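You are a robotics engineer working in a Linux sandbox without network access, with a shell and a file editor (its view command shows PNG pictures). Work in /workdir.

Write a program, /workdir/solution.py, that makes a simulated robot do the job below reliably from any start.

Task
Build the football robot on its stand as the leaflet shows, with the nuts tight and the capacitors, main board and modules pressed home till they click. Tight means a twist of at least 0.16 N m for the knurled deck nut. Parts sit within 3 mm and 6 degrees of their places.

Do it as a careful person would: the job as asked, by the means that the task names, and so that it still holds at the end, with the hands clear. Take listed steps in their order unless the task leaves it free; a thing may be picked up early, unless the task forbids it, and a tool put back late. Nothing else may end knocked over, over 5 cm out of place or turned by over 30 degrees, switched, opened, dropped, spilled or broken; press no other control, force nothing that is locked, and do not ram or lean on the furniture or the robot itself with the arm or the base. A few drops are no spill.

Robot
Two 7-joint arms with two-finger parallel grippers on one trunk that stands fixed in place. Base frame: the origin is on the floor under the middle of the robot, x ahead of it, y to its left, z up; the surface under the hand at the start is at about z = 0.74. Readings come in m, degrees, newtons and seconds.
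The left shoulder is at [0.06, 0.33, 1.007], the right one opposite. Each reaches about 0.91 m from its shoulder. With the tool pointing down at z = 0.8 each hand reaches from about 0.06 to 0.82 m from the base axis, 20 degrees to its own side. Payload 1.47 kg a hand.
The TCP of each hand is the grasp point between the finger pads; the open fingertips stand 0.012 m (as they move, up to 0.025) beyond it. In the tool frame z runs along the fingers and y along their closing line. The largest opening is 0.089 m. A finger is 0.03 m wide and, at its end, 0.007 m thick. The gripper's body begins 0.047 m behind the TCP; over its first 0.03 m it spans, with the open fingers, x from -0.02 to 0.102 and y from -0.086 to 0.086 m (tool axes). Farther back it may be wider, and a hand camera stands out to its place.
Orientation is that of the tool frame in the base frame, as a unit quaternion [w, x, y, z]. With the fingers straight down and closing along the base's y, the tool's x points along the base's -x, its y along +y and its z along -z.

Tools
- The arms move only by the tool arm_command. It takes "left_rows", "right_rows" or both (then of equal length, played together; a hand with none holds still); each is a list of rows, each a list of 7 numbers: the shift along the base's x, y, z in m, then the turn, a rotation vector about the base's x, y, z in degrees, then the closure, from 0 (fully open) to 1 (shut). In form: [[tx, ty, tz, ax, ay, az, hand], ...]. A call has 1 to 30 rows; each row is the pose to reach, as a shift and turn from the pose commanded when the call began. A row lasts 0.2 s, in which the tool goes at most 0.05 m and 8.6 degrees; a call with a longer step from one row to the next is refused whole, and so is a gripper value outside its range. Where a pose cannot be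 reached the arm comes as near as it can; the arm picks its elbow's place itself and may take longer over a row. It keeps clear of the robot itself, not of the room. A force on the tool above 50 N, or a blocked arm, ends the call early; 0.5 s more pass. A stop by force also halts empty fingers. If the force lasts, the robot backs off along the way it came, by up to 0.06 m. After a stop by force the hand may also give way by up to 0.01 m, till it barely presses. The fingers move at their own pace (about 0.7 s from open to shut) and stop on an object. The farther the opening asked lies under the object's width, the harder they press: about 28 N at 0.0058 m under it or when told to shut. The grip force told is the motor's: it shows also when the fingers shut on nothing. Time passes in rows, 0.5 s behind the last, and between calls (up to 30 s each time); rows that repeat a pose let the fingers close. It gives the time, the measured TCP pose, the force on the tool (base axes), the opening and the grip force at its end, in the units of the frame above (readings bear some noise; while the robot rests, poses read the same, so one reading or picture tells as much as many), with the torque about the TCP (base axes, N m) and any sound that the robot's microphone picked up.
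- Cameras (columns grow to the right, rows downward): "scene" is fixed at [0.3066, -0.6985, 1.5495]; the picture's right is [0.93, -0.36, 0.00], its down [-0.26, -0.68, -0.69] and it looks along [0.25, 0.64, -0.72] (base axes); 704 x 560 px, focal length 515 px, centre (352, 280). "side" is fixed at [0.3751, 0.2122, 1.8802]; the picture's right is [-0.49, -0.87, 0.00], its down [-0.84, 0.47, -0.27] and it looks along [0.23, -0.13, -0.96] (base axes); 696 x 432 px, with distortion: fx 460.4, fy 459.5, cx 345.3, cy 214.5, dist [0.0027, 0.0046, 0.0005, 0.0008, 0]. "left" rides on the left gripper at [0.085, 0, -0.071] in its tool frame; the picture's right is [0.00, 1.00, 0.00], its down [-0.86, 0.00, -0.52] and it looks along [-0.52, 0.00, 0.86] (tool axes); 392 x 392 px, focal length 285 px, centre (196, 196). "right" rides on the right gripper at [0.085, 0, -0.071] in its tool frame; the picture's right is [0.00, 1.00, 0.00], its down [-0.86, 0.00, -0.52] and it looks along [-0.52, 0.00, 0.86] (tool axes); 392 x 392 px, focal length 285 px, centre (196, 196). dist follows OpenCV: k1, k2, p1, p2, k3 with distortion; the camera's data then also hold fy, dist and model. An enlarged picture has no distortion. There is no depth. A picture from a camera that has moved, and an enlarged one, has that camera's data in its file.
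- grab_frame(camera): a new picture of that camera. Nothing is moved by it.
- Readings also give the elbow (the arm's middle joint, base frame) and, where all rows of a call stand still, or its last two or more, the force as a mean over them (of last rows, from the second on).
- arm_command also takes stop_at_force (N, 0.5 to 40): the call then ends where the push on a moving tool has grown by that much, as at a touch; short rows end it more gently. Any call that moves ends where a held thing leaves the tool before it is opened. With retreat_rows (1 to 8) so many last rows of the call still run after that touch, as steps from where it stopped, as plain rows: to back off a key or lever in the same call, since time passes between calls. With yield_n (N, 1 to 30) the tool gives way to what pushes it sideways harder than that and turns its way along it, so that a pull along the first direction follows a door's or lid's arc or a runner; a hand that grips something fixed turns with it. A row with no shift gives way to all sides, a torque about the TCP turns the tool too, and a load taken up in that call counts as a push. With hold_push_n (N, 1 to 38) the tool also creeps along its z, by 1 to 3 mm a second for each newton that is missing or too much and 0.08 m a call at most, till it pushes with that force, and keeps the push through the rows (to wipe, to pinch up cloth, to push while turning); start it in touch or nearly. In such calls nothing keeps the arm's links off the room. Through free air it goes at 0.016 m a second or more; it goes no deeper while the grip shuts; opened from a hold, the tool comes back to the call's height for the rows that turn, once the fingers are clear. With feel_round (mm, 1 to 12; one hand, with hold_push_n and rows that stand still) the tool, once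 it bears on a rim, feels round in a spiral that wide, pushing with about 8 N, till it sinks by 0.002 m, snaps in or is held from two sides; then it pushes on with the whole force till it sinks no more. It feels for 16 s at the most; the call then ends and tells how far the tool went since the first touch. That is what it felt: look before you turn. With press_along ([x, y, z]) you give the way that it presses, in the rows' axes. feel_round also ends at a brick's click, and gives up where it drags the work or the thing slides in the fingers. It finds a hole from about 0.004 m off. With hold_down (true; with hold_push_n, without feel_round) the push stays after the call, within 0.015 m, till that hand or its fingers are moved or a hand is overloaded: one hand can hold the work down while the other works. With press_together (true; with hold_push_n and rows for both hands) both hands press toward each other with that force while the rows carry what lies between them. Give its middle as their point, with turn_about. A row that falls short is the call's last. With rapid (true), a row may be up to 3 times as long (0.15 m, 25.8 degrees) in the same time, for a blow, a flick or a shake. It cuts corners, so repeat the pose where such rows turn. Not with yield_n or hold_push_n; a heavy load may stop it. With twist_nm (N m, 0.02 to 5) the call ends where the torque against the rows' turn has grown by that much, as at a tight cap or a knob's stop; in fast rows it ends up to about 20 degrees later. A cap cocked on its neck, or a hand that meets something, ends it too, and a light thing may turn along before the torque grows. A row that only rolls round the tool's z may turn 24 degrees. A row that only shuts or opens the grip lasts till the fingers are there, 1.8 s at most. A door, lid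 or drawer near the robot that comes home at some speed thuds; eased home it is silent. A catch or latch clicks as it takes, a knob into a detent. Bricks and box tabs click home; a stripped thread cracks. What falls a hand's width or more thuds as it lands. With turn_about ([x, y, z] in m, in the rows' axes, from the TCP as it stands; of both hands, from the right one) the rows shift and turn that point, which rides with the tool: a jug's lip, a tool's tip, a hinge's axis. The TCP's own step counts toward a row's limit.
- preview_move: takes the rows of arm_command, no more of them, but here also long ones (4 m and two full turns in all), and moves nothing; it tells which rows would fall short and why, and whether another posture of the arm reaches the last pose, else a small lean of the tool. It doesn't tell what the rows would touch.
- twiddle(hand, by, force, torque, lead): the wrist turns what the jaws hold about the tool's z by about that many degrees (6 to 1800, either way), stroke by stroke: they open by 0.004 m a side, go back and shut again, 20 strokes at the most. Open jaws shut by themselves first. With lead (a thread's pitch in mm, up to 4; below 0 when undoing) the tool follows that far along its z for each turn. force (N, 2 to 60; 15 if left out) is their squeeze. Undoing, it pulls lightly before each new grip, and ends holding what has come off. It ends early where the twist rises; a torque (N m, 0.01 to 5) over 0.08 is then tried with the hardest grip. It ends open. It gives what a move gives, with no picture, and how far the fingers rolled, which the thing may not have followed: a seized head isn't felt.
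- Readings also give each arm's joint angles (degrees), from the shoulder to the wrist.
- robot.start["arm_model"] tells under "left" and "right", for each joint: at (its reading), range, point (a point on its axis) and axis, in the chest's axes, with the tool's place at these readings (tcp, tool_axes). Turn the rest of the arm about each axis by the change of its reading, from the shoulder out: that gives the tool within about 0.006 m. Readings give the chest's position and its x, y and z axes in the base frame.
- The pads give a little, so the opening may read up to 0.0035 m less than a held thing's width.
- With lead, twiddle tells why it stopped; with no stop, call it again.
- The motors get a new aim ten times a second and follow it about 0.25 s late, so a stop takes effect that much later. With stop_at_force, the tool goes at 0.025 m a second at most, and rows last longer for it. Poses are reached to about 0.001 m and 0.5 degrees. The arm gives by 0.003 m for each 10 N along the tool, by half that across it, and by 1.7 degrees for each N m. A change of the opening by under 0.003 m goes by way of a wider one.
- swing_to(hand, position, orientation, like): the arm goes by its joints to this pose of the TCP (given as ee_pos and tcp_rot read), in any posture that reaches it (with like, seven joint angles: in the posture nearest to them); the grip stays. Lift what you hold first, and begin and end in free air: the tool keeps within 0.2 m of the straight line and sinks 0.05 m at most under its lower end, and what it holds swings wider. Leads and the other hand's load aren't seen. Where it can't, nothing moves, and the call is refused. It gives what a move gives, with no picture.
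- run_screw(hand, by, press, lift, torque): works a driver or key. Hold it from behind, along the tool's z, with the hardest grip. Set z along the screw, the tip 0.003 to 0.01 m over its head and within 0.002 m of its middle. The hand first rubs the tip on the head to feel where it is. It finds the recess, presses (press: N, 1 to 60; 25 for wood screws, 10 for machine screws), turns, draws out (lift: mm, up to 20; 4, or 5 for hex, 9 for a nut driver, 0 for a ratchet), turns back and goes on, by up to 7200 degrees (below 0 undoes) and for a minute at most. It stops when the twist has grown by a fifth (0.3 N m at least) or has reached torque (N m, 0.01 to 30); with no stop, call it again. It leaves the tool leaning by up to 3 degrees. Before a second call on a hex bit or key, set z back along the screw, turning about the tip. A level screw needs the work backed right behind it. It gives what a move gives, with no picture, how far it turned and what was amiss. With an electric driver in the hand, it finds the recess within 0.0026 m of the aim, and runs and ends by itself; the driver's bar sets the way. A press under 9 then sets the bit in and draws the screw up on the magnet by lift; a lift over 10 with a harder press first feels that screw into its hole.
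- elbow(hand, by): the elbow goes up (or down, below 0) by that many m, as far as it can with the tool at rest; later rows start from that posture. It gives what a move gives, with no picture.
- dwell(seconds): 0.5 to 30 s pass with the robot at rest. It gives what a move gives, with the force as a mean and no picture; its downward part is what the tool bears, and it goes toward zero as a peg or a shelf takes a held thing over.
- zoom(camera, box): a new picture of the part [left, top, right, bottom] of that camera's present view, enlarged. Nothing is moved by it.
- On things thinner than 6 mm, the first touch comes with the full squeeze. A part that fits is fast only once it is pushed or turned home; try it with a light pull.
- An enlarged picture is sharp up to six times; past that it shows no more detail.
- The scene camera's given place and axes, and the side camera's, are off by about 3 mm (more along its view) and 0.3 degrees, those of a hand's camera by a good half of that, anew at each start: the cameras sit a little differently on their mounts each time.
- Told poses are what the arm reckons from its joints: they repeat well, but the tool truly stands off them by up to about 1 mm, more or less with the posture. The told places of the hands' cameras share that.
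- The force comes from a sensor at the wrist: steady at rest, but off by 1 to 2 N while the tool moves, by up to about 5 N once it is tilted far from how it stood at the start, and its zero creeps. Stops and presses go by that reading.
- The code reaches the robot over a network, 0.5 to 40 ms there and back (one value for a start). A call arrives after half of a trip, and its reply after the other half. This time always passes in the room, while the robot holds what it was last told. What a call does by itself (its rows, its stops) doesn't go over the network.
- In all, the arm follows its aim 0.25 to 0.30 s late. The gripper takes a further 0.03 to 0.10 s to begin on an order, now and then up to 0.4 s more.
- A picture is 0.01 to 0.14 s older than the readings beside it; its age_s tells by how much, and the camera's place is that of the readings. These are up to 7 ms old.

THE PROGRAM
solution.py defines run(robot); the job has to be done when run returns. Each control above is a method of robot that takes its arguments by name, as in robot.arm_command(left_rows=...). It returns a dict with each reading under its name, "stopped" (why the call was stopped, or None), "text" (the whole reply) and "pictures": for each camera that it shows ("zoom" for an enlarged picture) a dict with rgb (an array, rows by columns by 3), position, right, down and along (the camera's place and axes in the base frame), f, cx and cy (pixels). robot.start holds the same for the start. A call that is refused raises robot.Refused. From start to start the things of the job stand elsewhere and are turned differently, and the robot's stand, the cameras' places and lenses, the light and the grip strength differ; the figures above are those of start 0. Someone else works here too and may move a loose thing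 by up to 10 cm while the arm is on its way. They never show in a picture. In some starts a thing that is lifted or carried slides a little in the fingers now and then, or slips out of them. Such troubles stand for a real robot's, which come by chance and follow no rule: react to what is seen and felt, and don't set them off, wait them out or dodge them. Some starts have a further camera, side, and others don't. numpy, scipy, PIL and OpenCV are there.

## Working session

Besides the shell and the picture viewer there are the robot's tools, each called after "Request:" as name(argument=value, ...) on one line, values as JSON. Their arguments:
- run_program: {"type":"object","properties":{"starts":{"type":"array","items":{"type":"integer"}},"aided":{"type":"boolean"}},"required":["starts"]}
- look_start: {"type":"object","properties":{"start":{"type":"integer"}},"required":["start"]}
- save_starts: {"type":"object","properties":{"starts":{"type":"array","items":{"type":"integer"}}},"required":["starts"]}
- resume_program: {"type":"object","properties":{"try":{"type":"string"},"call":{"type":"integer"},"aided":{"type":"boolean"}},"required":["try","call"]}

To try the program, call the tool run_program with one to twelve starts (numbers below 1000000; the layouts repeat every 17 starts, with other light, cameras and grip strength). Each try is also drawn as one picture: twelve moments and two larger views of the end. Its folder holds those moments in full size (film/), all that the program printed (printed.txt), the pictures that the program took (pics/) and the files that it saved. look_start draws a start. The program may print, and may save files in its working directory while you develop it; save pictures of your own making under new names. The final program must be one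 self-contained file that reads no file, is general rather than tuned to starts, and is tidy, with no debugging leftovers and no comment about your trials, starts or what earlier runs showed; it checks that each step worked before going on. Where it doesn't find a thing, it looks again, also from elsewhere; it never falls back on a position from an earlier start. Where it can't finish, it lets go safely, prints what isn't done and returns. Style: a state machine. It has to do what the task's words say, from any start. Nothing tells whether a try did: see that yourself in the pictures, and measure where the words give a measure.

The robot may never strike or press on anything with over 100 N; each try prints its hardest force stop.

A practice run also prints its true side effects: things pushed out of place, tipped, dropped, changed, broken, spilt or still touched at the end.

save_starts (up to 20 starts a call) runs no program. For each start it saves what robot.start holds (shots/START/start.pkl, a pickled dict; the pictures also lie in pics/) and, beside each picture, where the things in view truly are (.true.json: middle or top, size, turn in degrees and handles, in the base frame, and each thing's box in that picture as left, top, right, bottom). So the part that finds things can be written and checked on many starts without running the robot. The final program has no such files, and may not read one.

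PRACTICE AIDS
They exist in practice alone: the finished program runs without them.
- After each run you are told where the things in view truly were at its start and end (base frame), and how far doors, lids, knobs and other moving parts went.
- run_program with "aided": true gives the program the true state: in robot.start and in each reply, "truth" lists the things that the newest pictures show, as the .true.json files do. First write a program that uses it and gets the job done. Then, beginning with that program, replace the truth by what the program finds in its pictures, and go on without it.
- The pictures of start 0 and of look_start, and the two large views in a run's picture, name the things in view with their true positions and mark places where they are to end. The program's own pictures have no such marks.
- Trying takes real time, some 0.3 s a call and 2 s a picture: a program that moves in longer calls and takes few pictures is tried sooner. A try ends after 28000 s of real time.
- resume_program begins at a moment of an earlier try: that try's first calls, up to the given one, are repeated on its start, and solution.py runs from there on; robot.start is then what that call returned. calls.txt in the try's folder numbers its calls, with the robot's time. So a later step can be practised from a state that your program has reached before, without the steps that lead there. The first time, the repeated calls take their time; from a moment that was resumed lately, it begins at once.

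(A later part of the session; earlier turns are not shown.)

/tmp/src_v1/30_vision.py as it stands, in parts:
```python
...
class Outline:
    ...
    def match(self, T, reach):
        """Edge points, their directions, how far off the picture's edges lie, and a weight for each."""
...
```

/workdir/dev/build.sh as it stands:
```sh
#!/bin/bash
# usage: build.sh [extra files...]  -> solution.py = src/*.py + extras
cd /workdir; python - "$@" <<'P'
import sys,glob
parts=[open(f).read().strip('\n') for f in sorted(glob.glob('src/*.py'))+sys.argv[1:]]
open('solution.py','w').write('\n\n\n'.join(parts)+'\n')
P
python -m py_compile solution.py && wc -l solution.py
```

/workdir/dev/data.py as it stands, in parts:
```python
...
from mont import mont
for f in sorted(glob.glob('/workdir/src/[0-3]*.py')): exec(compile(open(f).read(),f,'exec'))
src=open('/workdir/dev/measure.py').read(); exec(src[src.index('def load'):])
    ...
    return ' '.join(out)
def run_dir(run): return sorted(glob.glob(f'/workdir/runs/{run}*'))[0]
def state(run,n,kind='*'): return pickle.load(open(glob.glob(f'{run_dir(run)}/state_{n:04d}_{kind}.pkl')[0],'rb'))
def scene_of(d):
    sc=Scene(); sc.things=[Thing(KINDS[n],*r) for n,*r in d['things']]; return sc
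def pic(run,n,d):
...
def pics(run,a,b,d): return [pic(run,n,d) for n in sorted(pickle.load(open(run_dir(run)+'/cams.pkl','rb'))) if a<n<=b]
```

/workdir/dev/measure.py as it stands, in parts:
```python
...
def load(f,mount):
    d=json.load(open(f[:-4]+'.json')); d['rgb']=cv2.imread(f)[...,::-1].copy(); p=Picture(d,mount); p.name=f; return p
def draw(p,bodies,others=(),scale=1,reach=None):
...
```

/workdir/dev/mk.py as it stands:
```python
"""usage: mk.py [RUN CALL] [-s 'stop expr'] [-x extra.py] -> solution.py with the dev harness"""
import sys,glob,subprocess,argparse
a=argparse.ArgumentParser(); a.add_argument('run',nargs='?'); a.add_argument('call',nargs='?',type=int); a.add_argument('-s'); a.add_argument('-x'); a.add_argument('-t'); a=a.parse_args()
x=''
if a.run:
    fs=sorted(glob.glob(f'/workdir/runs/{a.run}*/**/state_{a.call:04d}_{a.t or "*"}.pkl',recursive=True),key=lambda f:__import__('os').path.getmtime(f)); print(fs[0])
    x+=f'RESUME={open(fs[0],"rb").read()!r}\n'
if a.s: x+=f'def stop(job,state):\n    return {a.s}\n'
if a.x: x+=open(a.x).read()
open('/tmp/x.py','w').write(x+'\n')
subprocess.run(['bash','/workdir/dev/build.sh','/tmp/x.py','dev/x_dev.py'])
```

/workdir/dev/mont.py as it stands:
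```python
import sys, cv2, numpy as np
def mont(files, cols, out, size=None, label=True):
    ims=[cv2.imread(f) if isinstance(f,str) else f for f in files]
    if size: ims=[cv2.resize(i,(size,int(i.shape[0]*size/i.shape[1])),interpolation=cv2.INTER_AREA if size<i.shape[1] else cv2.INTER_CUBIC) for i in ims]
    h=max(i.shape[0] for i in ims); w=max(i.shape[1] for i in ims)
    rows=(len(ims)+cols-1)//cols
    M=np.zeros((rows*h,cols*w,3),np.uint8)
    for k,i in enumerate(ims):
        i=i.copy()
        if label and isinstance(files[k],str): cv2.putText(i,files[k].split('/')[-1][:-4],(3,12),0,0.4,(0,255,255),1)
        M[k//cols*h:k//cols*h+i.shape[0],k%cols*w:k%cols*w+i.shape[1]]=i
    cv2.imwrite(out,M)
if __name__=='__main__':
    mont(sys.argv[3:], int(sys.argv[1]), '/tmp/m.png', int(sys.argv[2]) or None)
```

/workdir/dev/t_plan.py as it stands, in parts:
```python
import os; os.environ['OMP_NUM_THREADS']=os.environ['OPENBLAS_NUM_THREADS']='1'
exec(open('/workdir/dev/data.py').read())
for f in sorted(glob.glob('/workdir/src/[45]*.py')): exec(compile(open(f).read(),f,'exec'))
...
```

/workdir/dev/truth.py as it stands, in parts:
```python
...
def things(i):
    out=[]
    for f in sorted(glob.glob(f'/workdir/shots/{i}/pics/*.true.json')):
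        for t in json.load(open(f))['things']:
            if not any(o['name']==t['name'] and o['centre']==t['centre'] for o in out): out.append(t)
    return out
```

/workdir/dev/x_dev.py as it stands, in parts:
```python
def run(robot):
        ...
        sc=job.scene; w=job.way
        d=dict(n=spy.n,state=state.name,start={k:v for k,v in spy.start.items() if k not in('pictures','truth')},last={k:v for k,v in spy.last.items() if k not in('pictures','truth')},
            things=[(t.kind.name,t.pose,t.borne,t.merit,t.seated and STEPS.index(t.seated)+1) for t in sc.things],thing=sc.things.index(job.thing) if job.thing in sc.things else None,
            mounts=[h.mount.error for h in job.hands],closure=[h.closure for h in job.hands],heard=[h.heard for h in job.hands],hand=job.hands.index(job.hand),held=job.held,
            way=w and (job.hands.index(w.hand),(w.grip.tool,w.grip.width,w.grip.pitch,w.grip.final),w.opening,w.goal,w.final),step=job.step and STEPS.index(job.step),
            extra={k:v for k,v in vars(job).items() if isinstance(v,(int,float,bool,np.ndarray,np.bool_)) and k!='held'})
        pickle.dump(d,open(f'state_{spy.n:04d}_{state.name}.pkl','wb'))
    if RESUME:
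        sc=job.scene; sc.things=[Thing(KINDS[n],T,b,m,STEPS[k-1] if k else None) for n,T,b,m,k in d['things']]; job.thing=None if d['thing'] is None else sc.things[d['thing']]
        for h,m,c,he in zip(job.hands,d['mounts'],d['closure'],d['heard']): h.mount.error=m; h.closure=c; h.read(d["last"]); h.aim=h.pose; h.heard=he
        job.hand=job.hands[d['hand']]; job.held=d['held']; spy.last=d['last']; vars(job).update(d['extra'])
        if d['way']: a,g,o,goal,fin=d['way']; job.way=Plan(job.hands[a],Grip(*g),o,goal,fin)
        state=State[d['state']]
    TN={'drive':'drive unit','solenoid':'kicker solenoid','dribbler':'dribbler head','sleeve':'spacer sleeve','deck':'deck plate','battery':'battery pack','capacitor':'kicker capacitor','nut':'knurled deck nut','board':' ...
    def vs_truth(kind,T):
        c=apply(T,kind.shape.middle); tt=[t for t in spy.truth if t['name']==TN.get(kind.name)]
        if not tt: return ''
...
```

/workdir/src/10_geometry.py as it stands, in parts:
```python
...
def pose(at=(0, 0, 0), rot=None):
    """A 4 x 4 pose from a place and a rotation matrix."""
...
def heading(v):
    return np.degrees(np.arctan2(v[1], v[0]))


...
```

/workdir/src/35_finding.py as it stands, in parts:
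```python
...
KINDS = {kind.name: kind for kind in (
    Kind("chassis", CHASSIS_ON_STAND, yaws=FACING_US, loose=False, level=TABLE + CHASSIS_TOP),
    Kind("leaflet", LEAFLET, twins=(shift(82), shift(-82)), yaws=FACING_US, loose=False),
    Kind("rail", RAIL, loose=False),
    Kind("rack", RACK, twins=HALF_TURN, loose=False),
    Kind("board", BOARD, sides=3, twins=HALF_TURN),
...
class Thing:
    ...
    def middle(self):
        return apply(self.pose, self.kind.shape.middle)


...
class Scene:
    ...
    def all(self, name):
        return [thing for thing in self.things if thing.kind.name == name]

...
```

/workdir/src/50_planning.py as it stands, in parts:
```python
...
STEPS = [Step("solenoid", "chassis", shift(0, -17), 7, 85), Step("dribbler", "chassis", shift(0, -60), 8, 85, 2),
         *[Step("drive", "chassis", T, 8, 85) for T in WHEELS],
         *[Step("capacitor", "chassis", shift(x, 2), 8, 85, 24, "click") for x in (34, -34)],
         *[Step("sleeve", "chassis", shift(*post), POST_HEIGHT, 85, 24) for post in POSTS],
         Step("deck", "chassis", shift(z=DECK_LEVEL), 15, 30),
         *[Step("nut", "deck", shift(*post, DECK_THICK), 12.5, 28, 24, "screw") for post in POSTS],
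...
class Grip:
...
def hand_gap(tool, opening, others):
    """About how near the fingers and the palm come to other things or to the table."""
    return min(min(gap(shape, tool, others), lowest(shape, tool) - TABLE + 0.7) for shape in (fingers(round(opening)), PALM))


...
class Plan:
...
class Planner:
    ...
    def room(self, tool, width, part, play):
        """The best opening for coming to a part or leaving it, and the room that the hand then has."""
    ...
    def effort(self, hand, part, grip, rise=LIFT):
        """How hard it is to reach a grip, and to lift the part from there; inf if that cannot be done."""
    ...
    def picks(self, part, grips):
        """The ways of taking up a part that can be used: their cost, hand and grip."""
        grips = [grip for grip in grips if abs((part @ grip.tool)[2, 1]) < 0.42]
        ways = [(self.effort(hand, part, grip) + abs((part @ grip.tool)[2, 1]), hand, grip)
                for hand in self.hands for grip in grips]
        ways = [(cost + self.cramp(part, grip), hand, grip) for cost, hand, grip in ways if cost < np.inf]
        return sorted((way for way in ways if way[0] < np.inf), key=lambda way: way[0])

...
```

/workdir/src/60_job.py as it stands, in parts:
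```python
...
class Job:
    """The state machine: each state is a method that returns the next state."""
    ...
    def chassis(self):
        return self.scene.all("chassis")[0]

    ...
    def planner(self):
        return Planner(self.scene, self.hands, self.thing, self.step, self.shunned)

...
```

Request:
run_program(starts=[1,2,3,4], aided=true)

```text
start 1: the program ran to its end; ended at 2396 s after 885 calls; force stops 0; side effects: none; picture: runs/016_start1/film.png
truly, at the start (base frame, m): drive unit middle [0.311, 0.337, 0.759], turned -121.0 degrees; drive unit middle [0.344, 0.287, 0.759], turned 81.0 degrees; drive unit middle [0.318, -0.1, 0.759], turned -152.0 degrees; drive unit middle [0.311, 0.071, 0.759], turned -122.0 degrees; kicker solenoid middle [0.441, -0.409, 0.754], turned 27.0 degrees; dribbler head middle [0.479, -0.296, 0.767], turned -107.0 degrees; spacer sleeve middle [0.588, -0.258, 0.778], turned -77.0 degrees; spacer sleeve middle [0.6, -0.312, 0.778], turned -77.0 degrees; spacer sleeve middle [0.612, -0.365, 0.778], turned -77.0 degrees; deck plate middle [0.594, 0.121, 0.747], turned -136.0 degrees; battery pack middle [0.749, -0.459, 0.757], turned 16.0 degrees; kicker capacitor middle [0.342, -0.17, 0.765], turned 176.0 degrees; kicker capacitor middle [0.688, -0.579, 0.765], turned 49.0 degrees; knurled deck nut middle [0.694, -0.223, 0.747], turned 83.0 degrees; knurled deck nut middle [0.75, -0.4, 0.747], turned -133.0 degrees; knurled deck nut middle [0.368, -0.499, 0.747], turned 43.0 degrees
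truly, at the end (base frame, m): drive unit middle [0.505, -0.042, 0.792], turned 119.0 degrees; drive unit middle [0.499, -0.155, 0.792], turned -122.0 degrees; drive unit middle [0.581, -0.148, 0.792], turned -47.0 degrees; drive unit middle [0.586, -0.056, 0.792], turned 42.0 degrees; kicker solenoid middle [0.509, -0.098, 0.782], turned -93.0 degrees; dribbler head middle [0.476, -0.097, 0.795], turned -93.0 degrees; spacer sleeve middle [0.56, -0.102, 0.797], turned 97.0 degrees; spacer sleeve middle [0.542, -0.176, 0.797], turned -133.0 degrees; deck plate middle [0.544, -0.101, 0.833], turned -94.0 degrees; battery pack middle [0.605, -0.104, 0.823], turned -94.0 degrees; kicker capacitor middle [0.536, -0.134, 0.793], turned -160.0 degrees; kicker capacitor middle [0.54, -0.066, 0.793], turned -85.0 degrees; knurled deck nut middle [0.561, -0.101, 0.836], turned 32.0 degrees; knurled deck nut middle [0.542, -0.176, 0.836], turned 113.0 degrees; knurled deck nut middle [0.55, -0.025, 0.836], turned 11.0 degrees; main board middle [0.508, -0.099, 0.844], turned -94.0 degrees
stage: stopped in row 28 (right hand): the held thing left the tool; the commanded pose is now the measured one
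pick: the board has slipped out
calls 885 real 2733 {'arm_command': 1545, 'zoom': 185, 'grab_frame': 1, 'elbow': 6, 'twiddle': 599} cpu 285 left 0

start 2: the program ran to its end; ended at 135 s after 73 calls; force stops 0; side effects: none; picture: runs/016_start2/film.png
truly, at the start (base frame, m): drive unit middle [0.398, 0.517, 0.763], turned 121.0 degrees; drive unit middle [0.437, 0.041, 0.763], turned 147.0 degrees; drive unit middle [0.432, 0.399, 0.766], turned -178.0 degrees; drive unit middle [0.417, 0.185, 0.759], turned -49.0 degrees; kicker solenoid middle [0.47, -0.131, 0.754], turned 117.0 degrees; dribbler head middle [0.439, -0.421, 0.767], turned -71.0 degrees; spacer sleeve middle [0.643, -0.135, 0.778], turned -91.0 degrees; spacer sleeve middle [0.642, -0.19, 0.778], turned -91.0 degrees; spacer sleeve middle [0.641, -0.244, 0.778], turned -91.0 degrees; deck plate middle [0.619, 0.256, 0.747], turned -99.0 degrees; battery pack middle [0.816, -0.232, 0.795], turned -68.0 degrees; kicker capacitor middle [0.562, -0.102, 0.765], turned -70.0 degrees; kicker capacitor middle [0.489, -0.424, 0.765], turned 163.0 degrees; knurled deck nut middle [0.566, -0.464, 0.747], turned 30.0 degrees; knurled deck nut middle [0.715, -0.364, 0.747], turned 5.0 degrees; knurled deck nut middle [0.577, -0.297, 0.747], turned -165.0 degrees
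truly, at the end (base frame, m): drive unit middle [0.398, 0.517, 0.763], turned 121.0 degrees; drive unit middle [0.437, 0.041, 0.763], turned 147.0 degrees; drive unit middle [0.432, 0.399, 0.766], turned -178.0 degrees; drive unit middle [0.417, 0.185, 0.759], turned -49.0 degrees; kicker solenoid middle [0.47, -0.131, 0.754], turned 117.0 degrees; dribbler head middle [0.439, -0.421, 0.767], turned -71.0 degrees; spacer sleeve middle [0.643, -0.135, 0.778], turned -91.0 degrees; spacer sleeve middle [0.642, -0.19, 0.778], turned -91.0 degrees; spacer sleeve middle [0.641, -0.244, 0.778], turned -91.0 degrees; deck plate middle [0.619, 0.256, 0.747], turned -99.0 degrees; battery pack middle [0.816, -0.232, 0.795], turned -68.0 degrees; kicker capacitor middle [0.562, -0.102, 0.765], turned -70.0 degrees; kicker capacitor middle [0.489, -0.424, 0.765], turned 163.0 degrees; knurled deck nut middle [0.566, -0.464, 0.747], turned 30.0 degrees; knurled deck nut middle [0.715, -0.364, 0.747], turned 5.0 degrees; knurled deck nut middle [0.577, -0.297, 0.747], turned -165.0 degrees
calibrate: row 1 steps farther than a row can; nothing moved
recover: row 1 steps farther than a row can; nothing moved
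recover: row 1 steps farther than a row can; nothing moved
recover: row 1 steps farther than a row can; nothing moved
recover: row 1 steps farther than a row can; nothing moved
recover: row 1 steps farther than a row can; nothing moved
recover: row 1 steps farther than a row can; nothing moved
recover: row 1 steps farther than a row can; nothing moved
recover: row 1 steps farther than a row can; nothing moved
recover: row 1 steps farther than a row can; nothing moved
recover: row 1 steps farther than a row can; nothing moved
recover: row 1 steps farther than a row can; nothing moved
recover: row 1 steps farther than a row can; nothing moved
recover: row 1 steps farther than a row can; nothing moved
recover: row 1 steps farther than a row can; nothing moved
not done: fit the solenoid
not done: fit the dribbler
not done: fit the drive
not done: fit the drive
not done: fit the drive
not done: fit the drive
not done: press the capacitor home
not done: press the capacitor home
not done: fit the sleeve
not done: fit the sleeve
not done: fit the sleeve
not done: fit the deck
not done: screw the nut tight
not done: screw the nut tight
not done: screw the nut tight
not done: press the board home
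not done: press the gyro home
not done: press the radio home
not done: fit the battery
finish: row 1 steps farther than a row can; nothing moved
calls 73 real 307 {'arm_command': 79, 'zoom': 17, 'grab_frame': 1, 'elbow': 2} cpu 104 left 19

start 3: the program ran to its end; ended at 1920 s after 770 calls; force stops 0; side effects: none; picture: runs/016_start3/film.png
truly, at the start (base frame, m): drive unit middle [0.337, 0.266, 0.759], turned -91.0 degrees; drive unit middle [0.539, 0.473, 0.759], turned 102.0 degrees; drive unit middle [0.315, 0.49, 0.759], turned -167.0 degrees; drive unit middle [0.398, 0.027, 0.759], turned 8.0 degrees; kicker solenoid middle [0.425, -0.24, 0.754], turned -133.0 degrees; dribbler head middle [0.447, -0.548, 0.767], turned -123.0 degrees; spacer sleeve middle [0.64, -0.23, 0.778], turned -90.0 degrees; spacer sleeve middle [0.64, -0.285, 0.778], turned -90.0 degrees; spacer sleeve middle [0.64, -0.34, 0.778], turned -90.0 degrees; deck plate middle [0.605, 0.153, 0.747], turned 89.0 degrees; battery pack middle [0.557, -0.466, 0.795], turned 30.0 degrees; kicker capacitor middle [0.403, -0.162, 0.765], turned 87.0 degrees; kicker capacitor middle [0.461, -0.436, 0.765], turned -81.0 degrees; knurled deck nut middle [0.506, -0.336, 0.747], turned -13.0 degrees; knurled deck nut middle [0.666, -0.001, 0.747], turned -56.0 degrees; knurled deck nut middle [0.665, -0.097, 0.747], turned 103.0 degrees
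truly, at the end (base frame, m): drive unit middle [0.583, -0.005, 0.792], turned 45.0 degrees; drive unit middle [0.5, -0.107, 0.792], turned -122.0 degrees; drive unit middle [0.502, 0.007, 0.792], turned 120.0 degrees; drive unit middle [0.582, -0.098, 0.792], turned -45.0 degrees; kicker solenoid middle [0.508, -0.05, 0.782], turned -91.0 degrees; dribbler head middle [0.476, -0.05, 0.795], turned -91.0 degrees; spacer sleeve middle [0.561, -0.051, 0.797], turned 129.0 degrees; spacer sleeve middle [0.544, -0.126, 0.797], turned 66.0 degrees; spacer sleeve middle [0.546, 0.025, 0.797], turned 128.0 degrees; deck plate middle [0.543, -0.051, 0.833], turned -90.0 degrees; battery pack middle [0.557, -0.466, 0.795], turned 30.0 degrees; kicker capacitor middle [0.537, -0.085, 0.793], turned 124.0 degrees; kicker capacitor middle [0.538, -0.017, 0.793], turned -62.0 degrees; knurled deck nut middle [0.56, -0.051, 0.836], turned 138.0 degrees; knurled deck nut middle [0.666, -0.001, 0.747], turned -56.0 degrees; knurled deck nut middle [0.665, -0.097, 0.747], turned 103.0 degrees
pick: the fingers closed to 0 mm on the nut
not done: screw the nut tight
not done: screw the nut tight
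not done: press the board home
not done: press the gyro home
not done: press the radio home
not done: fit the battery
calls 770 real 2122 {'arm_command': 1356, 'zoom': 178, 'grab_frame': 1, 'elbow': 12, 'twiddle': 169} cpu 294 left 6

start 4: the program ran to its end; ended at 2269 s after 819 calls; force stops 0; side effects: none; picture: runs/016_start4/film.png
truly, at the start (base frame, m): drive unit middle [0.578, 0.446, 0.759], turned 3.0 degrees; drive unit middle [0.382, 0.342, 0.759], turned 96.0 degrees; drive unit middle [0.452, -0.006, 0.77], turned 136.0 degrees; drive unit middle [0.551, 0.211, 0.759], turned -80.0 degrees; kicker solenoid middle [0.485, -0.214, 0.754], turned 121.0 degrees; dribbler head middle [0.472, -0.311, 0.767], turned -20.0 degrees; spacer sleeve middle [0.698, -0.218, 0.778], turned -90.0 degrees; spacer sleeve middle [0.698, -0.273, 0.778], turned -90.0 degrees; spacer sleeve middle [0.697, -0.328, 0.778], turned -90.0 degrees; deck plate middle [0.71, 0.209, 0.747], turned 75.0 degrees; battery pack middle [0.609, -0.349, 0.795], turned -60.0 degrees; kicker capacitor middle [0.388, -0.308, 0.765], turned -76.0 degrees; kicker capacitor middle [0.436, -0.509, 0.765], turned 47.0 degrees; knurled deck nut middle [0.376, -0.14, 0.747], turned 134.0 degrees; knurled deck nut middle [0.639, -0.223, 0.747], turned -12.0 degrees; knurled deck nut middle [0.826, -0.449, 0.747], turned 71.0 degrees
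truly, at the end (base frame, m): drive unit middle [0.552, 0.006, 0.792], turned 121.0 degrees; drive unit middle [0.551, -0.107, 0.792], turned -120.0 degrees; drive unit middle [0.633, -0.096, 0.792], turned -44.0 degrees; drive unit middle [0.633, -0.004, 0.792], turned 44.0 degrees; kicker solenoid middle [0.558, -0.051, 0.782], turned -90.0 degrees; dribbler head middle [0.525, -0.05, 0.795], turned 90.0 degrees; spacer sleeve middle [0.61, -0.05, 0.797], turned -83.0 degrees; spacer sleeve middle [0.595, -0.127, 0.797], turned -83.0 degrees; spacer sleeve middle [0.595, 0.026, 0.797], turned -54.0 degrees; deck plate middle [0.593, -0.052, 0.833], turned -90.0 degrees; battery pack middle [0.653, -0.051, 0.823], turned -90.0 degrees; kicker capacitor middle [0.587, -0.085, 0.793], turned -113.0 degrees; kicker capacitor middle [0.587, -0.017, 0.793], turned -45.0 degrees; knurled deck nut middle [0.595, -0.127, 0.836], turned 107.0 degrees; knurled deck nut middle [0.61, -0.051, 0.836], turned -129.0 degrees; knurled deck nut middle [0.595, 0.025, 0.836], turned 63.0 degrees
pick: the right hand fell short by 5 mm and 1 degrees
pick: the right hand fell short by 5 mm and 1 degrees
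calls 819 real 2654 {'arm_command': 1489, 'zoom': 168, 'grab_frame': 1, 'elbow': 22, 'twiddle': 614} cpu 249 left 0
```

```bash
cd /workdir; cp -r src /tmp/src_v2; head -20 runs/016_start2/log.txt | cut -c1-400; echo ------; awk '/CHOOSE nut/{f=1} f' runs/016_start3/log.txt | cut -c1-200 | head -120
```

```text
0 SURVEY solenoid t0 r0
    chassis 1.36 leaflet 1.38 rail 1.32 rack 1.48 board 1.71 dribbler 1.67 solenoid 1.53 deck 1.62 sleeve 1.72 sleeve 1.68 sleeve 1.64 gyro 1.81 radio 1.83 battery 1.58 drive 1.62 drive 1.61 drive 1.52 drive 1.38 capacitor 1.53 capacitor 1.50 nut 1.73 nut 1.71 nut 1.71 MISSING []
37 CALIBRATE solenoid t244 r50
     58 trouble row 1 steps farther than a row can; nothing moved
    [array([0., 0., 0., 0., 0., 0.]), array([ 0.89,  0.01, -0.42, -0.01,  0.03, -0.02])] [584.39  46.84 767.64] -89.98446117387611
58 RECOVER solenoid t304 r135
     59 trouble row 1 steps farther than a row can; nothing moved
59 RECOVER solenoid t304 r135
     60 trouble row 1 steps farther than a row can; nothing moved
60 RECOVER solenoid t304 r135
     61 trouble row 1 steps farther than a row can; nothing moved
61 RECOVER solenoid t305 r135
     62 trouble row 1 steps farther than a row can; nothing moved
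62 RECOVER solenoid t305 r135
     63 trouble row 1 steps farther than a row can; nothing moved
63 RECOVER solenoid t305 r135
     64 trouble row 1 steps farther than a row can; nothing moved
64 RECOVER solenoid t305 r135
     65 trouble row 1 steps farther than a row can; nothing moved
65 RECOVER solenoid t305 r135
------
548 CHOOSE nut t1509 r1268
548 INSPECT nut t1509 r1268
    [665. -97. 747.] merit 1.49 borne 0.52 [truth-est [-0.  -0.3  0.3] tilt 0/0 yaw 103.0/-107]
557 PLAN nut t1535 r1294
557 CHOOSE nut t1537 r1294
557 INSPECT nut t1537 r1294
    [ 506. -335.  746.] merit 1.48 borne 0.46 [truth-est [-0.3 -0.6  0.7] tilt 0/0 yaw -13.0/61]
564 PLAN nut t1557 r1313
    right w22.6 p0 open 39 final True goal [559. -49. 826.]
564 PICK nut t1558 r1313
     567 hover 0.52 [truth-est [-0.9 -0.   0.7] tilt 0/0 yaw -13.0/61]
     572 grip 0.00 22.60 [ 0.34 -0.55  0.53]
     572 trouble the fingers closed to 0 mm on the nut
572 RECOVER nut t1573 r1329
574 INSPECT nut t1574 r1331
    [ 510. -427.  747.] merit 1.66 borne 0.65 [truth-est [-0.1 -1.4  0.3] tilt 0/0 yaw -13.0/-15]
588 INSPECT nut t1608 r1368
    [ 510. -427.  746.] merit 1.49 borne 0.46 [truth-est [ 0.1 -0.8  0.5] tilt 0/0 yaw -13.0/-15]
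595 PLAN nut t1621 r1388
    right w22.6 p0 open 39 final True goal [559. -49. 826.]
595 PICK nut t1622 r1388
     598 hover 0.52 [truth-est [0.4 0.2 0.6] tilt 0/0 yaw -13.0/-15]
     603 grip 22.80 22.60 [ 0.25 -0.37  0.29]
     605 held 0.43 [ 1.12  0.38  0.36  0.03 -0.09  0.  ] 0.58 [ 0.5   0.51  1.53  0.03  0.97 -0.  ] 22.80
     605 SLID 0.58
605 ALIGN nut t1632 r1404
     608 held 0.66 [-0.03  0.03 -0.    0.   -0.13 -0.  ] 0.66 [-0.12  0.02  0.05  0.01 -0.33 -0.  ] 22.80
     610 held 0.66 [-0.01 -0.    0.    0.   -0.09 -0.  ] 0.66 [-0.09 -0.    0.05  0.   -0.23 -0.  ] 22.80
     611 deck 0.68 [ 0.78 -1.08  0.08  0.12 -1.44  0.02]
611 INSERT nut t1642 r1414
     614 over 16.24 [-0.49 -0.11 16.23  0.08 -0.36 -0.25]
     615 down 6.73 [ 0.31  0.39  6.73  0.03 -0.04 -0.09] [1.1 0.  0.3] True [] [ 206. -233. 1248.]
615 SCREW nut t1647 r1420
     616 twiddle 1160.00 4.77 fingers rolled: 1160.0 strokes: 7
      ! 617 stopped: the twist at the wrist rose to the torque asked for
     617 twiddle 2189.00 1.47 fingers rolled: 1029.0 strokes: 8
618 VERIFY nut t1817 r1560
     624 deck 0.49 [-0.24 -0.11  0.79  0.   -0.4  -0.46]
     624 sits nut 0.61 [ 0.78 -0.5   1.72 -0.11 -0.12  0.  ]
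624 CHOOSE nut t1828 r1574
624 INSPECT nut t1828 r1574
    [665. -97. 747.] merit 1.54 borne 0.55 [truth-est [-0.1 -0.4  0.5] tilt 0/0 yaw 103.0/-107]
631 PLAN nut t1840 r1590
631 CHOOSE nut t1842 r1590
631 INSPECT nut t1842 r1590
    [665. -97. 747.] merit 1.54 borne 0.55 [truth-est [-0.1 -0.4  0.5] tilt 0/0 yaw 103.0/-107]
643 SURVEY nut t1869 r1625
    chassis 1.39 leaflet 1.05 rail 1.36 rack 1.46 solenoid 1.42 dribbler 1.54 drive 1.47 drive 1.49 drive 1.41 drive 1.37 capacitor 1.57 capacitor 1.55 sleeve 1.67 sleeve 1.66 sleeve 1.61 deck 1.54 nu
678 CHOOSE nut t1907 r1670
678 INSPECT nut t1907 r1670
    [665. -97. 746.] merit 1.48 borne 0.45 [truth-est [0.4 0.  0.6] tilt 0/0 yaw 103.0/-107]
685 PLAN nut t1924 r1693
685 CHOOSE nut t1925 r1693
685 INSPECT nut t1925 r1693
    [665. -97. 746.] merit 1.50 borne 0.49 [truth-est [ 0.2 -0.1  0.5] tilt 0/0 yaw 103.0/-107]
693 PLAN nut t1943 r1712
693 CHOOSE nut t1945 r1712
693 INSPECT nut t1945 r1712
    [665. -97. 746.] merit 1.52 borne 0.49 [truth-est [ 0.3 -0.1  0.6] tilt 0/0 yaw 103.0/-107]
700 PLAN nut t1961 r1728
700 CHOOSE nut t1963 r1728
700 INSPECT nut t1963 r1728
    [665. -97. 747.] merit 1.39 borne 0.38 [truth-est [-0.   0.2  0.1] tilt 0/0 yaw 103.0/52]
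706 PLAN nut t1981 r1745
706 CHOOSE nut t1983 r1745
706 INSPECT nut t1983 r1745
    [664. -97. 747.] merit 1.47 borne 0.47 [truth-est [0.6 0.1 0.1] tilt 0/0 yaw 103.0/52]
713 PLAN nut t1994 r1763
713 CHOOSE nut t1996 r1763
713 INSPECT nut t1996 r1763
    [665. -97. 747.] merit 1.51 borne 0.48 [truth-est [ 0.1 -0.2  0.3] tilt 0/0 yaw 103.0/52]
720 PLAN nut t2009 r1780
720 CHOOSE nut t2014 r1780
720 INSPECT nut t2014 r1780
    [665. -97. 746.] merit 1.56 borne 0.54 [truth-est [ 0.4 -0.1  0.8] tilt 0/0 yaw 103.0/52]
727 PLAN nut t2028 r1800
727 CHOOSE nut t2032 r1800
727 INSPECT nut t2032 r1800
    [665. -96. 747.] merit 1.52 borne 0.63 [truth-est [ 0.1 -1.   0.4] tilt 0/0 yaw 103.0/52]
741 INSPECT nut t2061 r1842
    [665. -97. 746.] merit 1.55 borne 0.51 [truth-est [0.3 0.  0.5] tilt 0/0 yaw 103.0/52]
748 PLAN nut t2073 r1856
748 CHOOSE nut t2075 r1856
748 INSPECT nut t2075 r1856
    [665. -97. 746.] merit 1.48 borne 0.45 [truth-est [ 0.4 -0.1  0.6] tilt 0/1 yaw 103.0/52]
755 PLAN nut t2089 r1877
755 CHOOSE nut t2091 r1877
755 INSPECT nut t2091 r1877
    [665. -97. 746.] merit 1.34 borne 0.36 [truth-est [0.3 0.1 0.5] tilt 0/1 yaw 103.0/52]
761 PLAN nut t2102 r1893
761 CHOOSE nut t2104 r1893
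761 INSPECT nut t2104 r1893
    [665. -97. 747.] merit 1.48 borne 0.47 [truth-est [ 0.4 -0.2  0.3] tilt 0/1 yaw 103.0/52]
768 PLAN nut t2115 r1910
768 CHOOSE nut t2117 r1910
768 INSPECT nut t2117 r1910
    [665. -97. 747.] merit 1.48 borne 0.47 [truth-est [ 0.4 -0.2  0.3] tilt 0/1 yaw 103.0/52]
```

View /workdir/runs/016_start1/film.png

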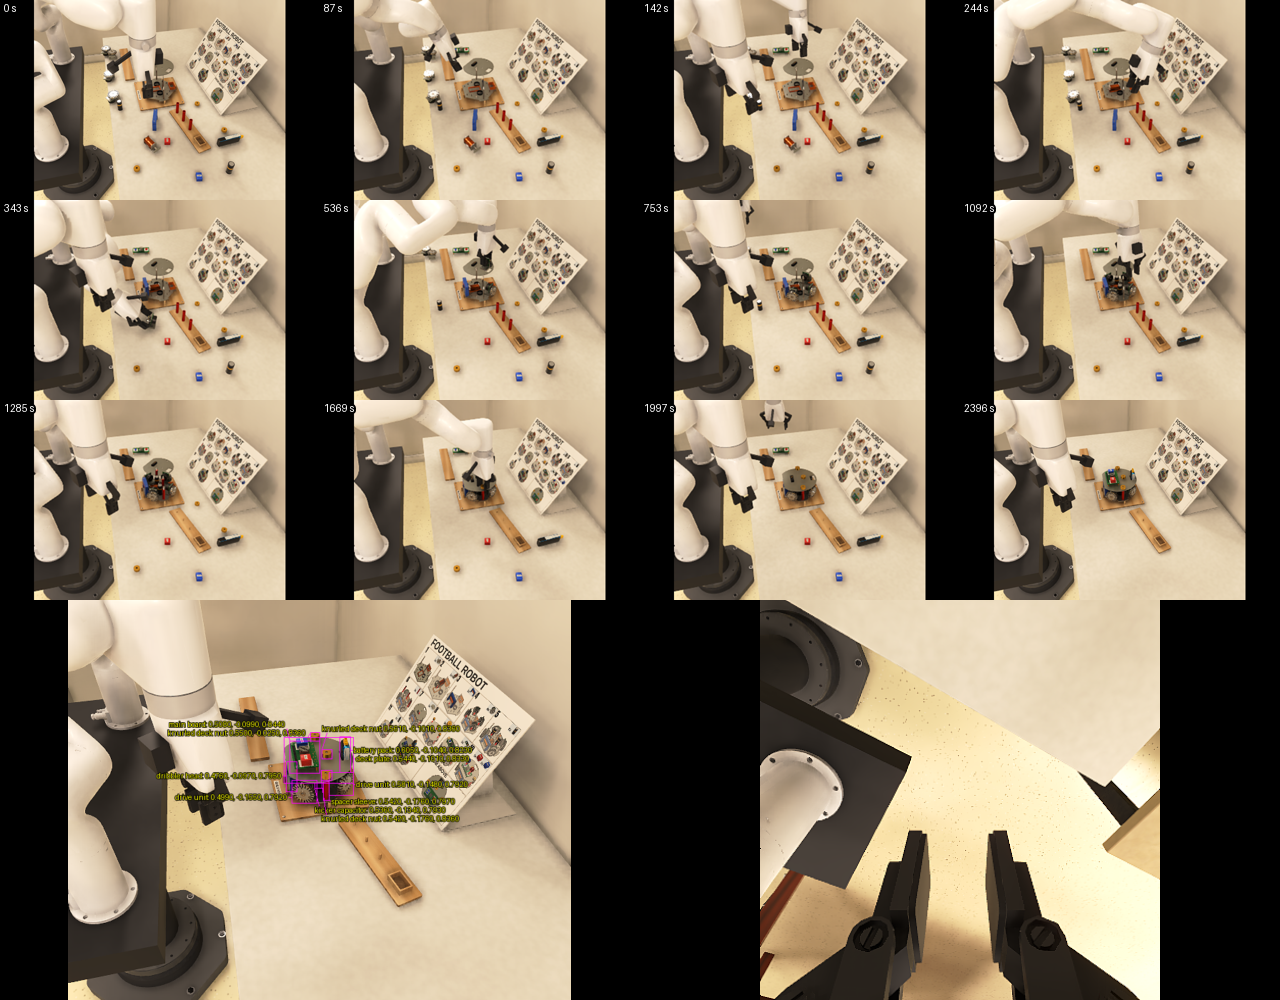

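```bash
cd /workdir && cat > /tmp/e.py <<'E'
def before(job,state,spy):
    for h in job.hands:
        def wrap(h):
            rd=h.read
            def read(r):
                rd(r); print(spy.n,h.name,h.pose[:3,3].round(0),h.joints.round(0),[l for l in r['text'].split('\n') if not __import__('re').match(r'(left|right)[_ ](ee|tcp|wrist|mean|open|finger|joint|elbow)|chest|time:',l)])
            h.read=read
        wrap(h)
E
python dev/mk.py 016_start2 37 -t CALIBRATE -x /tmp/e.py -s "state.name!='CALIBRATE'"
python - <<'E'
s=open('/workdir/dev/data.py').read()
s=s.replace("glob.glob('/workdir/src/[0-3]*.py')","glob.glob('/workdir/src/[0-6]*.py')")
s=s.replace("sc.things=[Thing(KINDS[n],*r) for n,*r in d['things']]","sc.things=[Thing(KINDS[n],T,b,m,STEPS[k-1] if k else None) for n,T,b,m,k in d['things']]")
s=s.replace("def run_dir(run): return sorted(glob.glob(f'/workdir/runs/{run}*'))[0]","def run_dir(run): return sorted(glob.glob(f'/workdir/runs/{run}*'),key=len)[0]")
s=s.replace("glob.glob(f'{run_dir(run)}/state_{n:04d}_{kind}.pkl')[0]","glob.glob(f'{run_dir(run)}/state_{n:04d}_{kind}.pkl')[0]")
s+='''
def job_of(run,n,kind='*'):
    d=state(run,n,kind)
    class R: start=d['start']
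    job=Job(R); job.scene=sc=scene_of(d); job.thing=None if d['thing'] is None else sc.things[d['thing']]
    for h,m,c in zip(job.hands,d['mounts'],d['closure']): h.mount.error=m; h.closure=c; h.read(d["last"]); h.aim=h.pose
    job.hand=job.hands[d['hand']]; job.held=d['held']; vars(job).update(d['extra'])
    if d['way']: a,g,o,goal,fin=d['way']; job.way=Plan(job.hands[a],Grip(*g),o,goal,fin)
    return job,d
'''
s="import os; os.environ['OMP_NUM_THREADS']=os.environ['OPENBLAS_NUM_THREADS']='1'\n"+s
open('/workdir/dev/data.py','w').write(s)
E
cat > /tmp/t1.py <<'E'
exec(open('/workdir/dev/data.py').read())
for n in (557,631,685):
    job,d=job_of('016_start3',n,'PLAN'); print([(t.middle.round(0),bool(t.seated)) for t in job.scene.all('nut')])
print([(t.kind.name,t.pose[:3,3].round(0),round(heading(t.pose[:3,0]))) for t in job.scene.things if not t.kind.loose])
P=job.planner(); part=job.thing.pose
print(len(P.fittings),len(P.picks(part,P.grips)))
for hand in job.hands:
  for g in P.grips:
    if g.final:
        tool=part@g.tool
        print(hand.name,round(heading(tool[:3,0])),'eff %.2f'%P.effort(hand,part,g),P.room(tool,g.width,part,(16,10,6)),[(t.kind.name,round(hand_gap(tool,30,[t.body]),1)) for t in job.scene.things if t is not job.thing and hand_gap(tool,30,[t.body])<2])
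E
python /tmp/t1.py
```

```text
2012 solution.py
/workdir/runs/016_start2/state_0037_CALIBRATE.pkl
[(array([ 508., -336.,  747.]), False), (array([ 346., -666.,  751.]), False), (array([665., -97., 747.]), False)]
[(array([ 346., -666.,  751.]), False), (array([560., -50., 833.]), True), (array([665., -97., 747.]), False)]
[(array([560., -50., 833.]), True), (array([665., -97., 746.]), False)]
[('chassis', array([535., -50., 766.]), -90), ('leaflet', array([ 675., -124.,  740.]), -77), ('rail', array([416., 249., 740.]), -91), ('rack', array([ 640., -329.,  740.]), -90)]
48 0
left 73 eff inf (22.6, np.float64(-3.2637171584858518)) [('chassis', np.float64(-0.1)), ('leaflet', np.float64(-2.9)), ('drive', np.float64(0.1)), ('deck', np.float64(-2.9))]
left 88 eff inf (22.6, np.float64(-4.6761993103698885)) [('chassis', np.float64(1.9)), ('leaflet', np.float64(-3.9)), ('drive', np.float64(-1.0)), ('deck', np.float64(-4.7))]
left 103 eff inf (22.6, np.float64(-3.299156607987449)) [('chassis', np.float64(0.3)), ('leaflet', np.float64(-3.8)), ('drive', np.float64(-1.4)), ('deck', np.float64(-3.3))]
left 118 eff inf (22.6, np.float64(-2.588415841244716)) [('chassis', np.float64(-0.2)), ('leaflet', np.float64(-3.9)), ('deck', np.float64(-0.4))]
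left 133 eff inf (22.6, np.float64(-2.3878590979692405)) [('chassis', np.float64(-0.9)), ('leaflet', np.float64(-3.1))]
left 148 eff inf (22.6, np.float64(-3.14132582717032)) [('chassis', np.float64(1.2)), ('leaflet', np.float64(-2.7)), ('nut', np.float64(0.6))]
left 163 eff inf (22.6, np.float64(-2.458600985513364)) [('leaflet', np.float64(-1.8)), ('nut', np.float64(0.5))]
left 178 eff inf (22.6, np.float64(-1.8373176743593191)) [('leaflet', np.float64(-2.9))]
left -167 eff inf (22.6, np.float64(-2.755553573369472)) [('leaflet', np.float64(-1.4))]
left -152 eff inf (22.6, np.float64(-2.5507112366053946)) [('chassis', np.float64(1.3)), ('leaflet', np.float64(-3.4)), ('deck', np.float64(-2.6))]
left -137 eff inf (22.6, np.float64(-3.983492555794946)) [('chassis', np.float64(0.4)), ('leaflet', np.float64(-3.1)), ('deck', np.float64(-4.0))]
left -122 eff inf (22.6, np.float64(-3.354379289827179)) [('chassis', np.float64(-0.9)), ('leaflet', np.float64(-3.4)), ('deck', np.float64(-3.4))]
left -107 eff inf (22.6, np.float64(-3.2637171584857345)) [('chassis', np.float64(-0.1)), ('leaflet', np.float64(-2.9)), ('drive', np.float64(0.1)), ('deck', np.float64(-2.9))]
left -92 eff inf (22.6, np.float64(-4.67619931036986)) [('chassis', np.float64(1.9)), ('leaflet', np.float64(-3.9)), ('drive', np.float64(-1.0)), ('deck', np.float64(-4.7))]
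left -77 eff inf (22.6, np.float64(-3.2991566079874204)) [('chassis', np.float64(0.3)), ('leaflet', np.float64(-3.8)), ('drive', np.float64(-1.4)), ('deck', np.float64(-3.3))]
left -62 eff inf (22.6, np.float64(-2.588415841244716)) [('chassis', np.float64(-0.2)), ('leaflet', np.float64(-3.9)), ('deck', np.float64(-0.4))]
left -47 eff inf (22.6, np.float64(-2.3878590979691694)) [('chassis', np.float64(-0.9)), ('leaflet', np.float64(-3.1))]
left -32 eff inf (22.6, np.float64(-3.14132582717032)) [('chassis', np.float64(1.2)), ('leaflet', np.float64(-2.7))]
left -17 eff inf (22.6, np.float64(-9.705263756254979)) [('leaflet', np.float64(-9.7))]
left -2 eff inf (22.6, np.float64(-9.116043300020237)) [('leaflet', np.float64(-9.1))]
left 13 eff inf (22.6, np.float64(-6.212160957386029)) [('leaflet', np.float64(-6.2))]
left 28 eff inf (22.6, np.float64(-8.512690816138338)) [('chassis', np.float64(1.3)), ('leaflet', np.float64(-8.5)), ('deck', np.float64(-2.6))]
left 43 eff inf (22.6, np.float64(-10.206321868450802)) [('chassis', np.float64(0.4)), ('leaflet', np.float64(-10.2)), ('deck', np.float64(-4.0))]
left 58 eff inf (22.6, np.float64(-3.583450259337063)) [('chassis', np.float64(-0.9)), ('leaflet', np.float64(-3.6)), ('deck', np.float64(-3.4))]
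right 73 eff 0.39 (22.6, np.float64(-3.2637171584858518)) [('chassis', np.float64(-0.1)), ('leaflet', np.float64(-2.9)), ('drive', np.float64(0.1)), ('deck', np.float64(-2.9))]
right 88 eff 0.39 (22.6, np.float64(-4.6761993103698885)) [('chassis', np.float64(1.9)), ('leaflet', np.float64(-3.9)), ('drive', np.float64(-1.0)), ('deck', np.float64(-4.7))]
right 103 eff 0.39 (22.6, np.float64(-3.299156607987449)) [('chassis', np.float64(0.3)), ('leaflet', np.float64(-3.8)), ('drive', np.float64(-1.4)), ('deck', np.float64(-3.3))]
right 118 eff 0.39 (22.6, np.float64(-2.588415841244716)) [('chassis', np.float64(-0.2)), ('leaflet', np.float64(-3.9)), ('deck', np.float64(-0.4))]
right 133 eff 0.39 (22.6, np.float64(-2.3878590979692405)) [('chassis', np.float64(-0.9)), ('leaflet', np.float64(-3.1))]
right 148 eff 0.39 (22.6, np.float64(-3.14132582717032)) [('chassis', np.float64(1.2)), ('leaflet', np.float64(-2.7)), ('nut', np.float64(0.6))]
right 163 eff 0.39 (22.6, np.float64(-2.458600985513364)) [('leaflet', np.float64(-1.8)), ('nut', np.float64(0.5))]
right 178 eff 0.93 (22.6, np.float64(-1.8373176743593191)) [('leaflet', np.float64(-2.9))]
right -167 eff inf (22.6, np.float64(-2.755553573369472)) [('leaflet', np.float64(-1.4))]
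right -152 eff inf (22.6, np.float64(-2.5507112366053946)) [('chassis', np.float64(1.3)), ('leaflet', np.float64(-3.4)), ('deck', np.float64(-2.6))]
right -137 eff inf (22.6, np.float64(-3.983492555794946)) [('chassis', np.float64(0.4)), ('leaflet', np.float64(-3.1)), ('deck', np.float64(-4.0))]
right -122 eff inf (22.6, np.float64(-3.354379289827179)) [('chassis', np.float64(-0.9)), ('leaflet', np.float64(-3.4)), ('deck', np.float64(-3.4))]
right -107 eff 0.46 (22.6, np.float64(-3.2637171584857345)) [('chassis', np.float64(-0.1)), ('leaflet', np.float64(-2.9)), ('drive', np.float64(0.1)), ('deck', np.float64(-2.9))]
right -92 eff 0.39 (22.6, np.float64(-4.67619931036986)) [('chassis', np.float64(1.9)), ('leaflet', np.float64(-3.9)), ('drive', np.float64(-1.0)), ('deck', np.float64(-4.7))]
right -77 eff 0.39 (22.6, np.float64(-3.2991566079874204)) [('chassis', np.float64(0.3)), ('leaflet', np.float64(-3.8)), ('drive', np.float64(-1.4)), ('deck', np.float64(-3.3))]
right -62 eff 0.39 (22.6, np.float64(-2.588415841244716)) [('chassis', np.float64(-0.2)), ('leaflet', np.float64(-3.9)), ('deck', np.float64(-0.4))]
right -47 eff 0.39 (22.6, np.float64(-2.3878590979691694)) [('chassis', np.float64(-0.9)), ('leaflet', np.float64(-3.1))]
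right -32 eff 0.39 (22.6, np.float64(-3.14132582717032)) [('chassis', np.float64(1.2)), ('leaflet', np.float64(-2.7))]
right -17 eff 0.39 (22.6, np.float64(-9.705263756254979)) [('leaflet', np.float64(-9.7))]
right -2 eff 0.39 (22.6, np.float64(-9.116043300020237)) [('leaflet', np.float64(-9.1))]
right 13 eff 0.39 (22.6, np.float64(-6.212160957386029)) [('leaflet', np.float64(-6.2))]
right 28 eff 0.39 (22.6, np.float64(-8.512690816138338)) [('chassis', np.float64(1.3)), ('leaflet', np.float64(-8.5)), ('deck', np.float64(-2.6))]
right 43 eff 0.39 (22.6, np.float64(-10.206321868450802)) [('chassis', np.float64(0.4)), ('leaflet', np.float64(-10.2)), ('deck', np.float64(-4.0))]
right 58 eff 0.39 (22.6, np.float64(-3.583450259337063)) [('chassis', np.float64(-0.9)), ('leaflet', np.float64(-3.6)), ('deck', np.float64(-3.4))]
```

Request:
resume_program(try="016_start2", call=37, aided=true)

```text
start 2: the program ran to its end; ended at 125 s after 26 calls; force stops 0; side effects: none; picture: runs/017_start2/film.png
truly, at the start (base frame, m): drive unit middle [0.398, 0.517, 0.763], turned 121.0 degrees; drive unit middle [0.437, 0.041, 0.763], turned 147.0 degrees; drive unit middle [0.432, 0.399, 0.766], turned -178.0 degrees; drive unit middle [0.417, 0.185, 0.759], turned -49.0 degrees; kicker solenoid middle [0.47, -0.131, 0.754], turned 117.0 degrees; dribbler head middle [0.439, -0.421, 0.767], turned -71.0 degrees; spacer sleeve middle [0.643, -0.135, 0.778], turned -91.0 degrees; spacer sleeve middle [0.642, -0.19, 0.778], turned -91.0 degrees; spacer sleeve middle [0.641, -0.244, 0.778], turned -91.0 degrees; deck plate middle [0.619, 0.256, 0.747], turned -99.0 degrees; battery pack middle [0.816, -0.232, 0.795], turned -68.0 degrees; kicker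 capacitor middle [0.562, -0.102, 0.765], turned -70.0 degrees; kicker capacitor middle [0.489, -0.424, 0.765], turned 163.0 degrees; knurled deck nut middle [0.566, -0.464, 0.747], turned 30.0 degrees; knurled deck nut middle [0.715, -0.364, 0.747], turned 5.0 degrees; knurled deck nut middle [0.577, -0.297, 0.747], turned -165.0 degrees
truly, at the end (base frame, m): drive unit middle [0.398, 0.517, 0.763], turned 121.0 degrees; drive unit middle [0.437, 0.041, 0.763], turned 147.0 degrees; drive unit middle [0.432, 0.399, 0.766], turned -178.0 degrees; drive unit middle [0.417, 0.185, 0.759], turned -49.0 degrees; kicker solenoid middle [0.47, -0.131, 0.754], turned 117.0 degrees; dribbler head middle [0.439, -0.421, 0.767], turned -71.0 degrees; spacer sleeve middle [0.643, -0.135, 0.778], turned -91.0 degrees; spacer sleeve middle [0.642, -0.19, 0.778], turned -91.0 degrees; spacer sleeve middle [0.641, -0.244, 0.778], turned -91.0 degrees; deck plate middle [0.619, 0.256, 0.747], turned -99.0 degrees; battery pack middle [0.816, -0.232, 0.795], turned -68.0 degrees; kicker capacitor middle [0.562, -0.102, 0.765], turned -70.0 degrees; kicker capacitor middle [0.489, -0.424, 0.765], turned 163.0 degrees; knurled deck nut middle [0.566, -0.464, 0.747], turned 30.0 degrees; knurled deck nut middle [0.715, -0.364, 0.747], turned 5.0 degrees; knurled deck nut middle [0.577, -0.297, 0.747], turned -165.0 degrees
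38 right [459.  35. 912.] [ 67.   5. -21. 130. -55.  25. -77.] []
40 right [536.  72. 950.] [  56.   29.  -16.   84.   -4.   64. -109.] []
42 right [608.   0. 942.] [ 47.  38. -31.  74.  34.  75.  -5.] []
43 right [630. -21. 940.] [ 40.  43. -32.  66.  43.  84.  31.] []
45 right [567. -32. 941.] [ 68.  20. -46. 108.  40.  50.  67.] []
47 right [ 461.   65. 1026.] [ 75.   5. -28. 107.  -9.  53. -35.] []
48 right [ 428.   95. 1051.] [ 75.   7. -22. 100. -16.  62. -74.] []
50 right [ 300. -480. 1080.] [ 29. -53. -36. 129. -28.  97. -28.] []
51 left [ 300.  481. 1079.] [ 135.   38. -171.  131.    5.   87.  -68.] ['left hand out of reach, approached as far as the arm can: row 1']
52 left [517.  20. 945.] [104.  22. -70. 115.   9.  44. -86.] []
54 left [562. -21. 944.] [ 78.  48. -59.  75.  22.  78. -52.] []
56 left [630. 102. 945.] [ 50.  48. -60.  71.  55.  93.  13.] []
58 left [593. 101. 950.] [ 73.  46. -78.  91.  58.  84.  70.] []
60 left [593. 102. 950.] [21. 20. -3. 95. 14. 64. 94.] ['left hand out of reach, approached as far as the arm can: row 1']
61 left [ 507.   31. 1027.] [ 21.   7.  15. 100.  -5.  67. -38.] []
62 left [ 463.   -5. 1068.] [  24.    5.   22.   97.  -13.   75. -109.] []
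calls 63 real 68 {'arm_command': 48, 'zoom': 8, 'elbow': 3} cpu 7 left 19
```

```bash
cd /workdir && sed -n 50,60p runs/016_start2/calls.txt; cat > /tmp/t1.py <<'E'
exec(open('/workdir/dev/data.py').read())
for r in (1,2,3,4):
    job,d=job_of(f'016_start{r}',37,'CALIBRATE'); c=job.chassis.pose[:3,3]
    print(r,c.round(0),[(t.kind.name,(t.pose[:3,3]-c).round(0),round(heading(t.pose[:3,0])),round(t.merit,2),round(t.borne,2)) for t in job.scene.things if t.kind.name in('leaflet',)])
    print('   ',[(t.kind.name,t.middle.round(0),round(t.merit,2)) for t in job.scene.things if t.merit<1.35])
for f in sorted(glob.glob('/tmp/009*.pkl')):
    th=dict(pickle.load(open(f,'rb'))); c=th['chassis'][:3,3]; print(f,c.round(0),(th['leaflet'][:3,3]-c).round(0),round(heading(th['leaflet'][:3,0])))
job,d=job_of('016_start3',37,'CALIBRATE'); ps=pics('016_start3',0,37,d)
mont([draw(p,[t.body for t in job.scene.things if t.kind.name in('leaflet','nut')]) for p in ps],7,'/tmp/m.png',250)
E
python /tmp/t1.py; cat > solution.py <<'E'
def run(robot):
    import numpy as np
    print(robot.start['text'])
    for k in range(2):
        r=robot.arm_command(left_rows=[[0,0,0.001,0,0,0,0]])
        print(r['text'])
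E
```

```text
50 112.5 s zoom
51 121.7 s arm_command
52 122.8 s arm_command
53 124.3 s elbow
54 130.8 s arm_command
55 130.8 s zoom
56 134.6 s arm_command
57 134.6 s zoomTraceback (most recent call last):
  File "/tmp/t1.py", line 3, in <module>
    job,d=job_of(f'016_start{r}',37,'CALIBRATE'); c=job.chassis.pose[:3,3]
          ~~~~~~^^^^^^^^^^^^^^^^^^^^^^^^^^^^^^^^
  File "<string>", line 49, in job_of
  File "<string>", line 39, in state
IndexError: list index out of range
```

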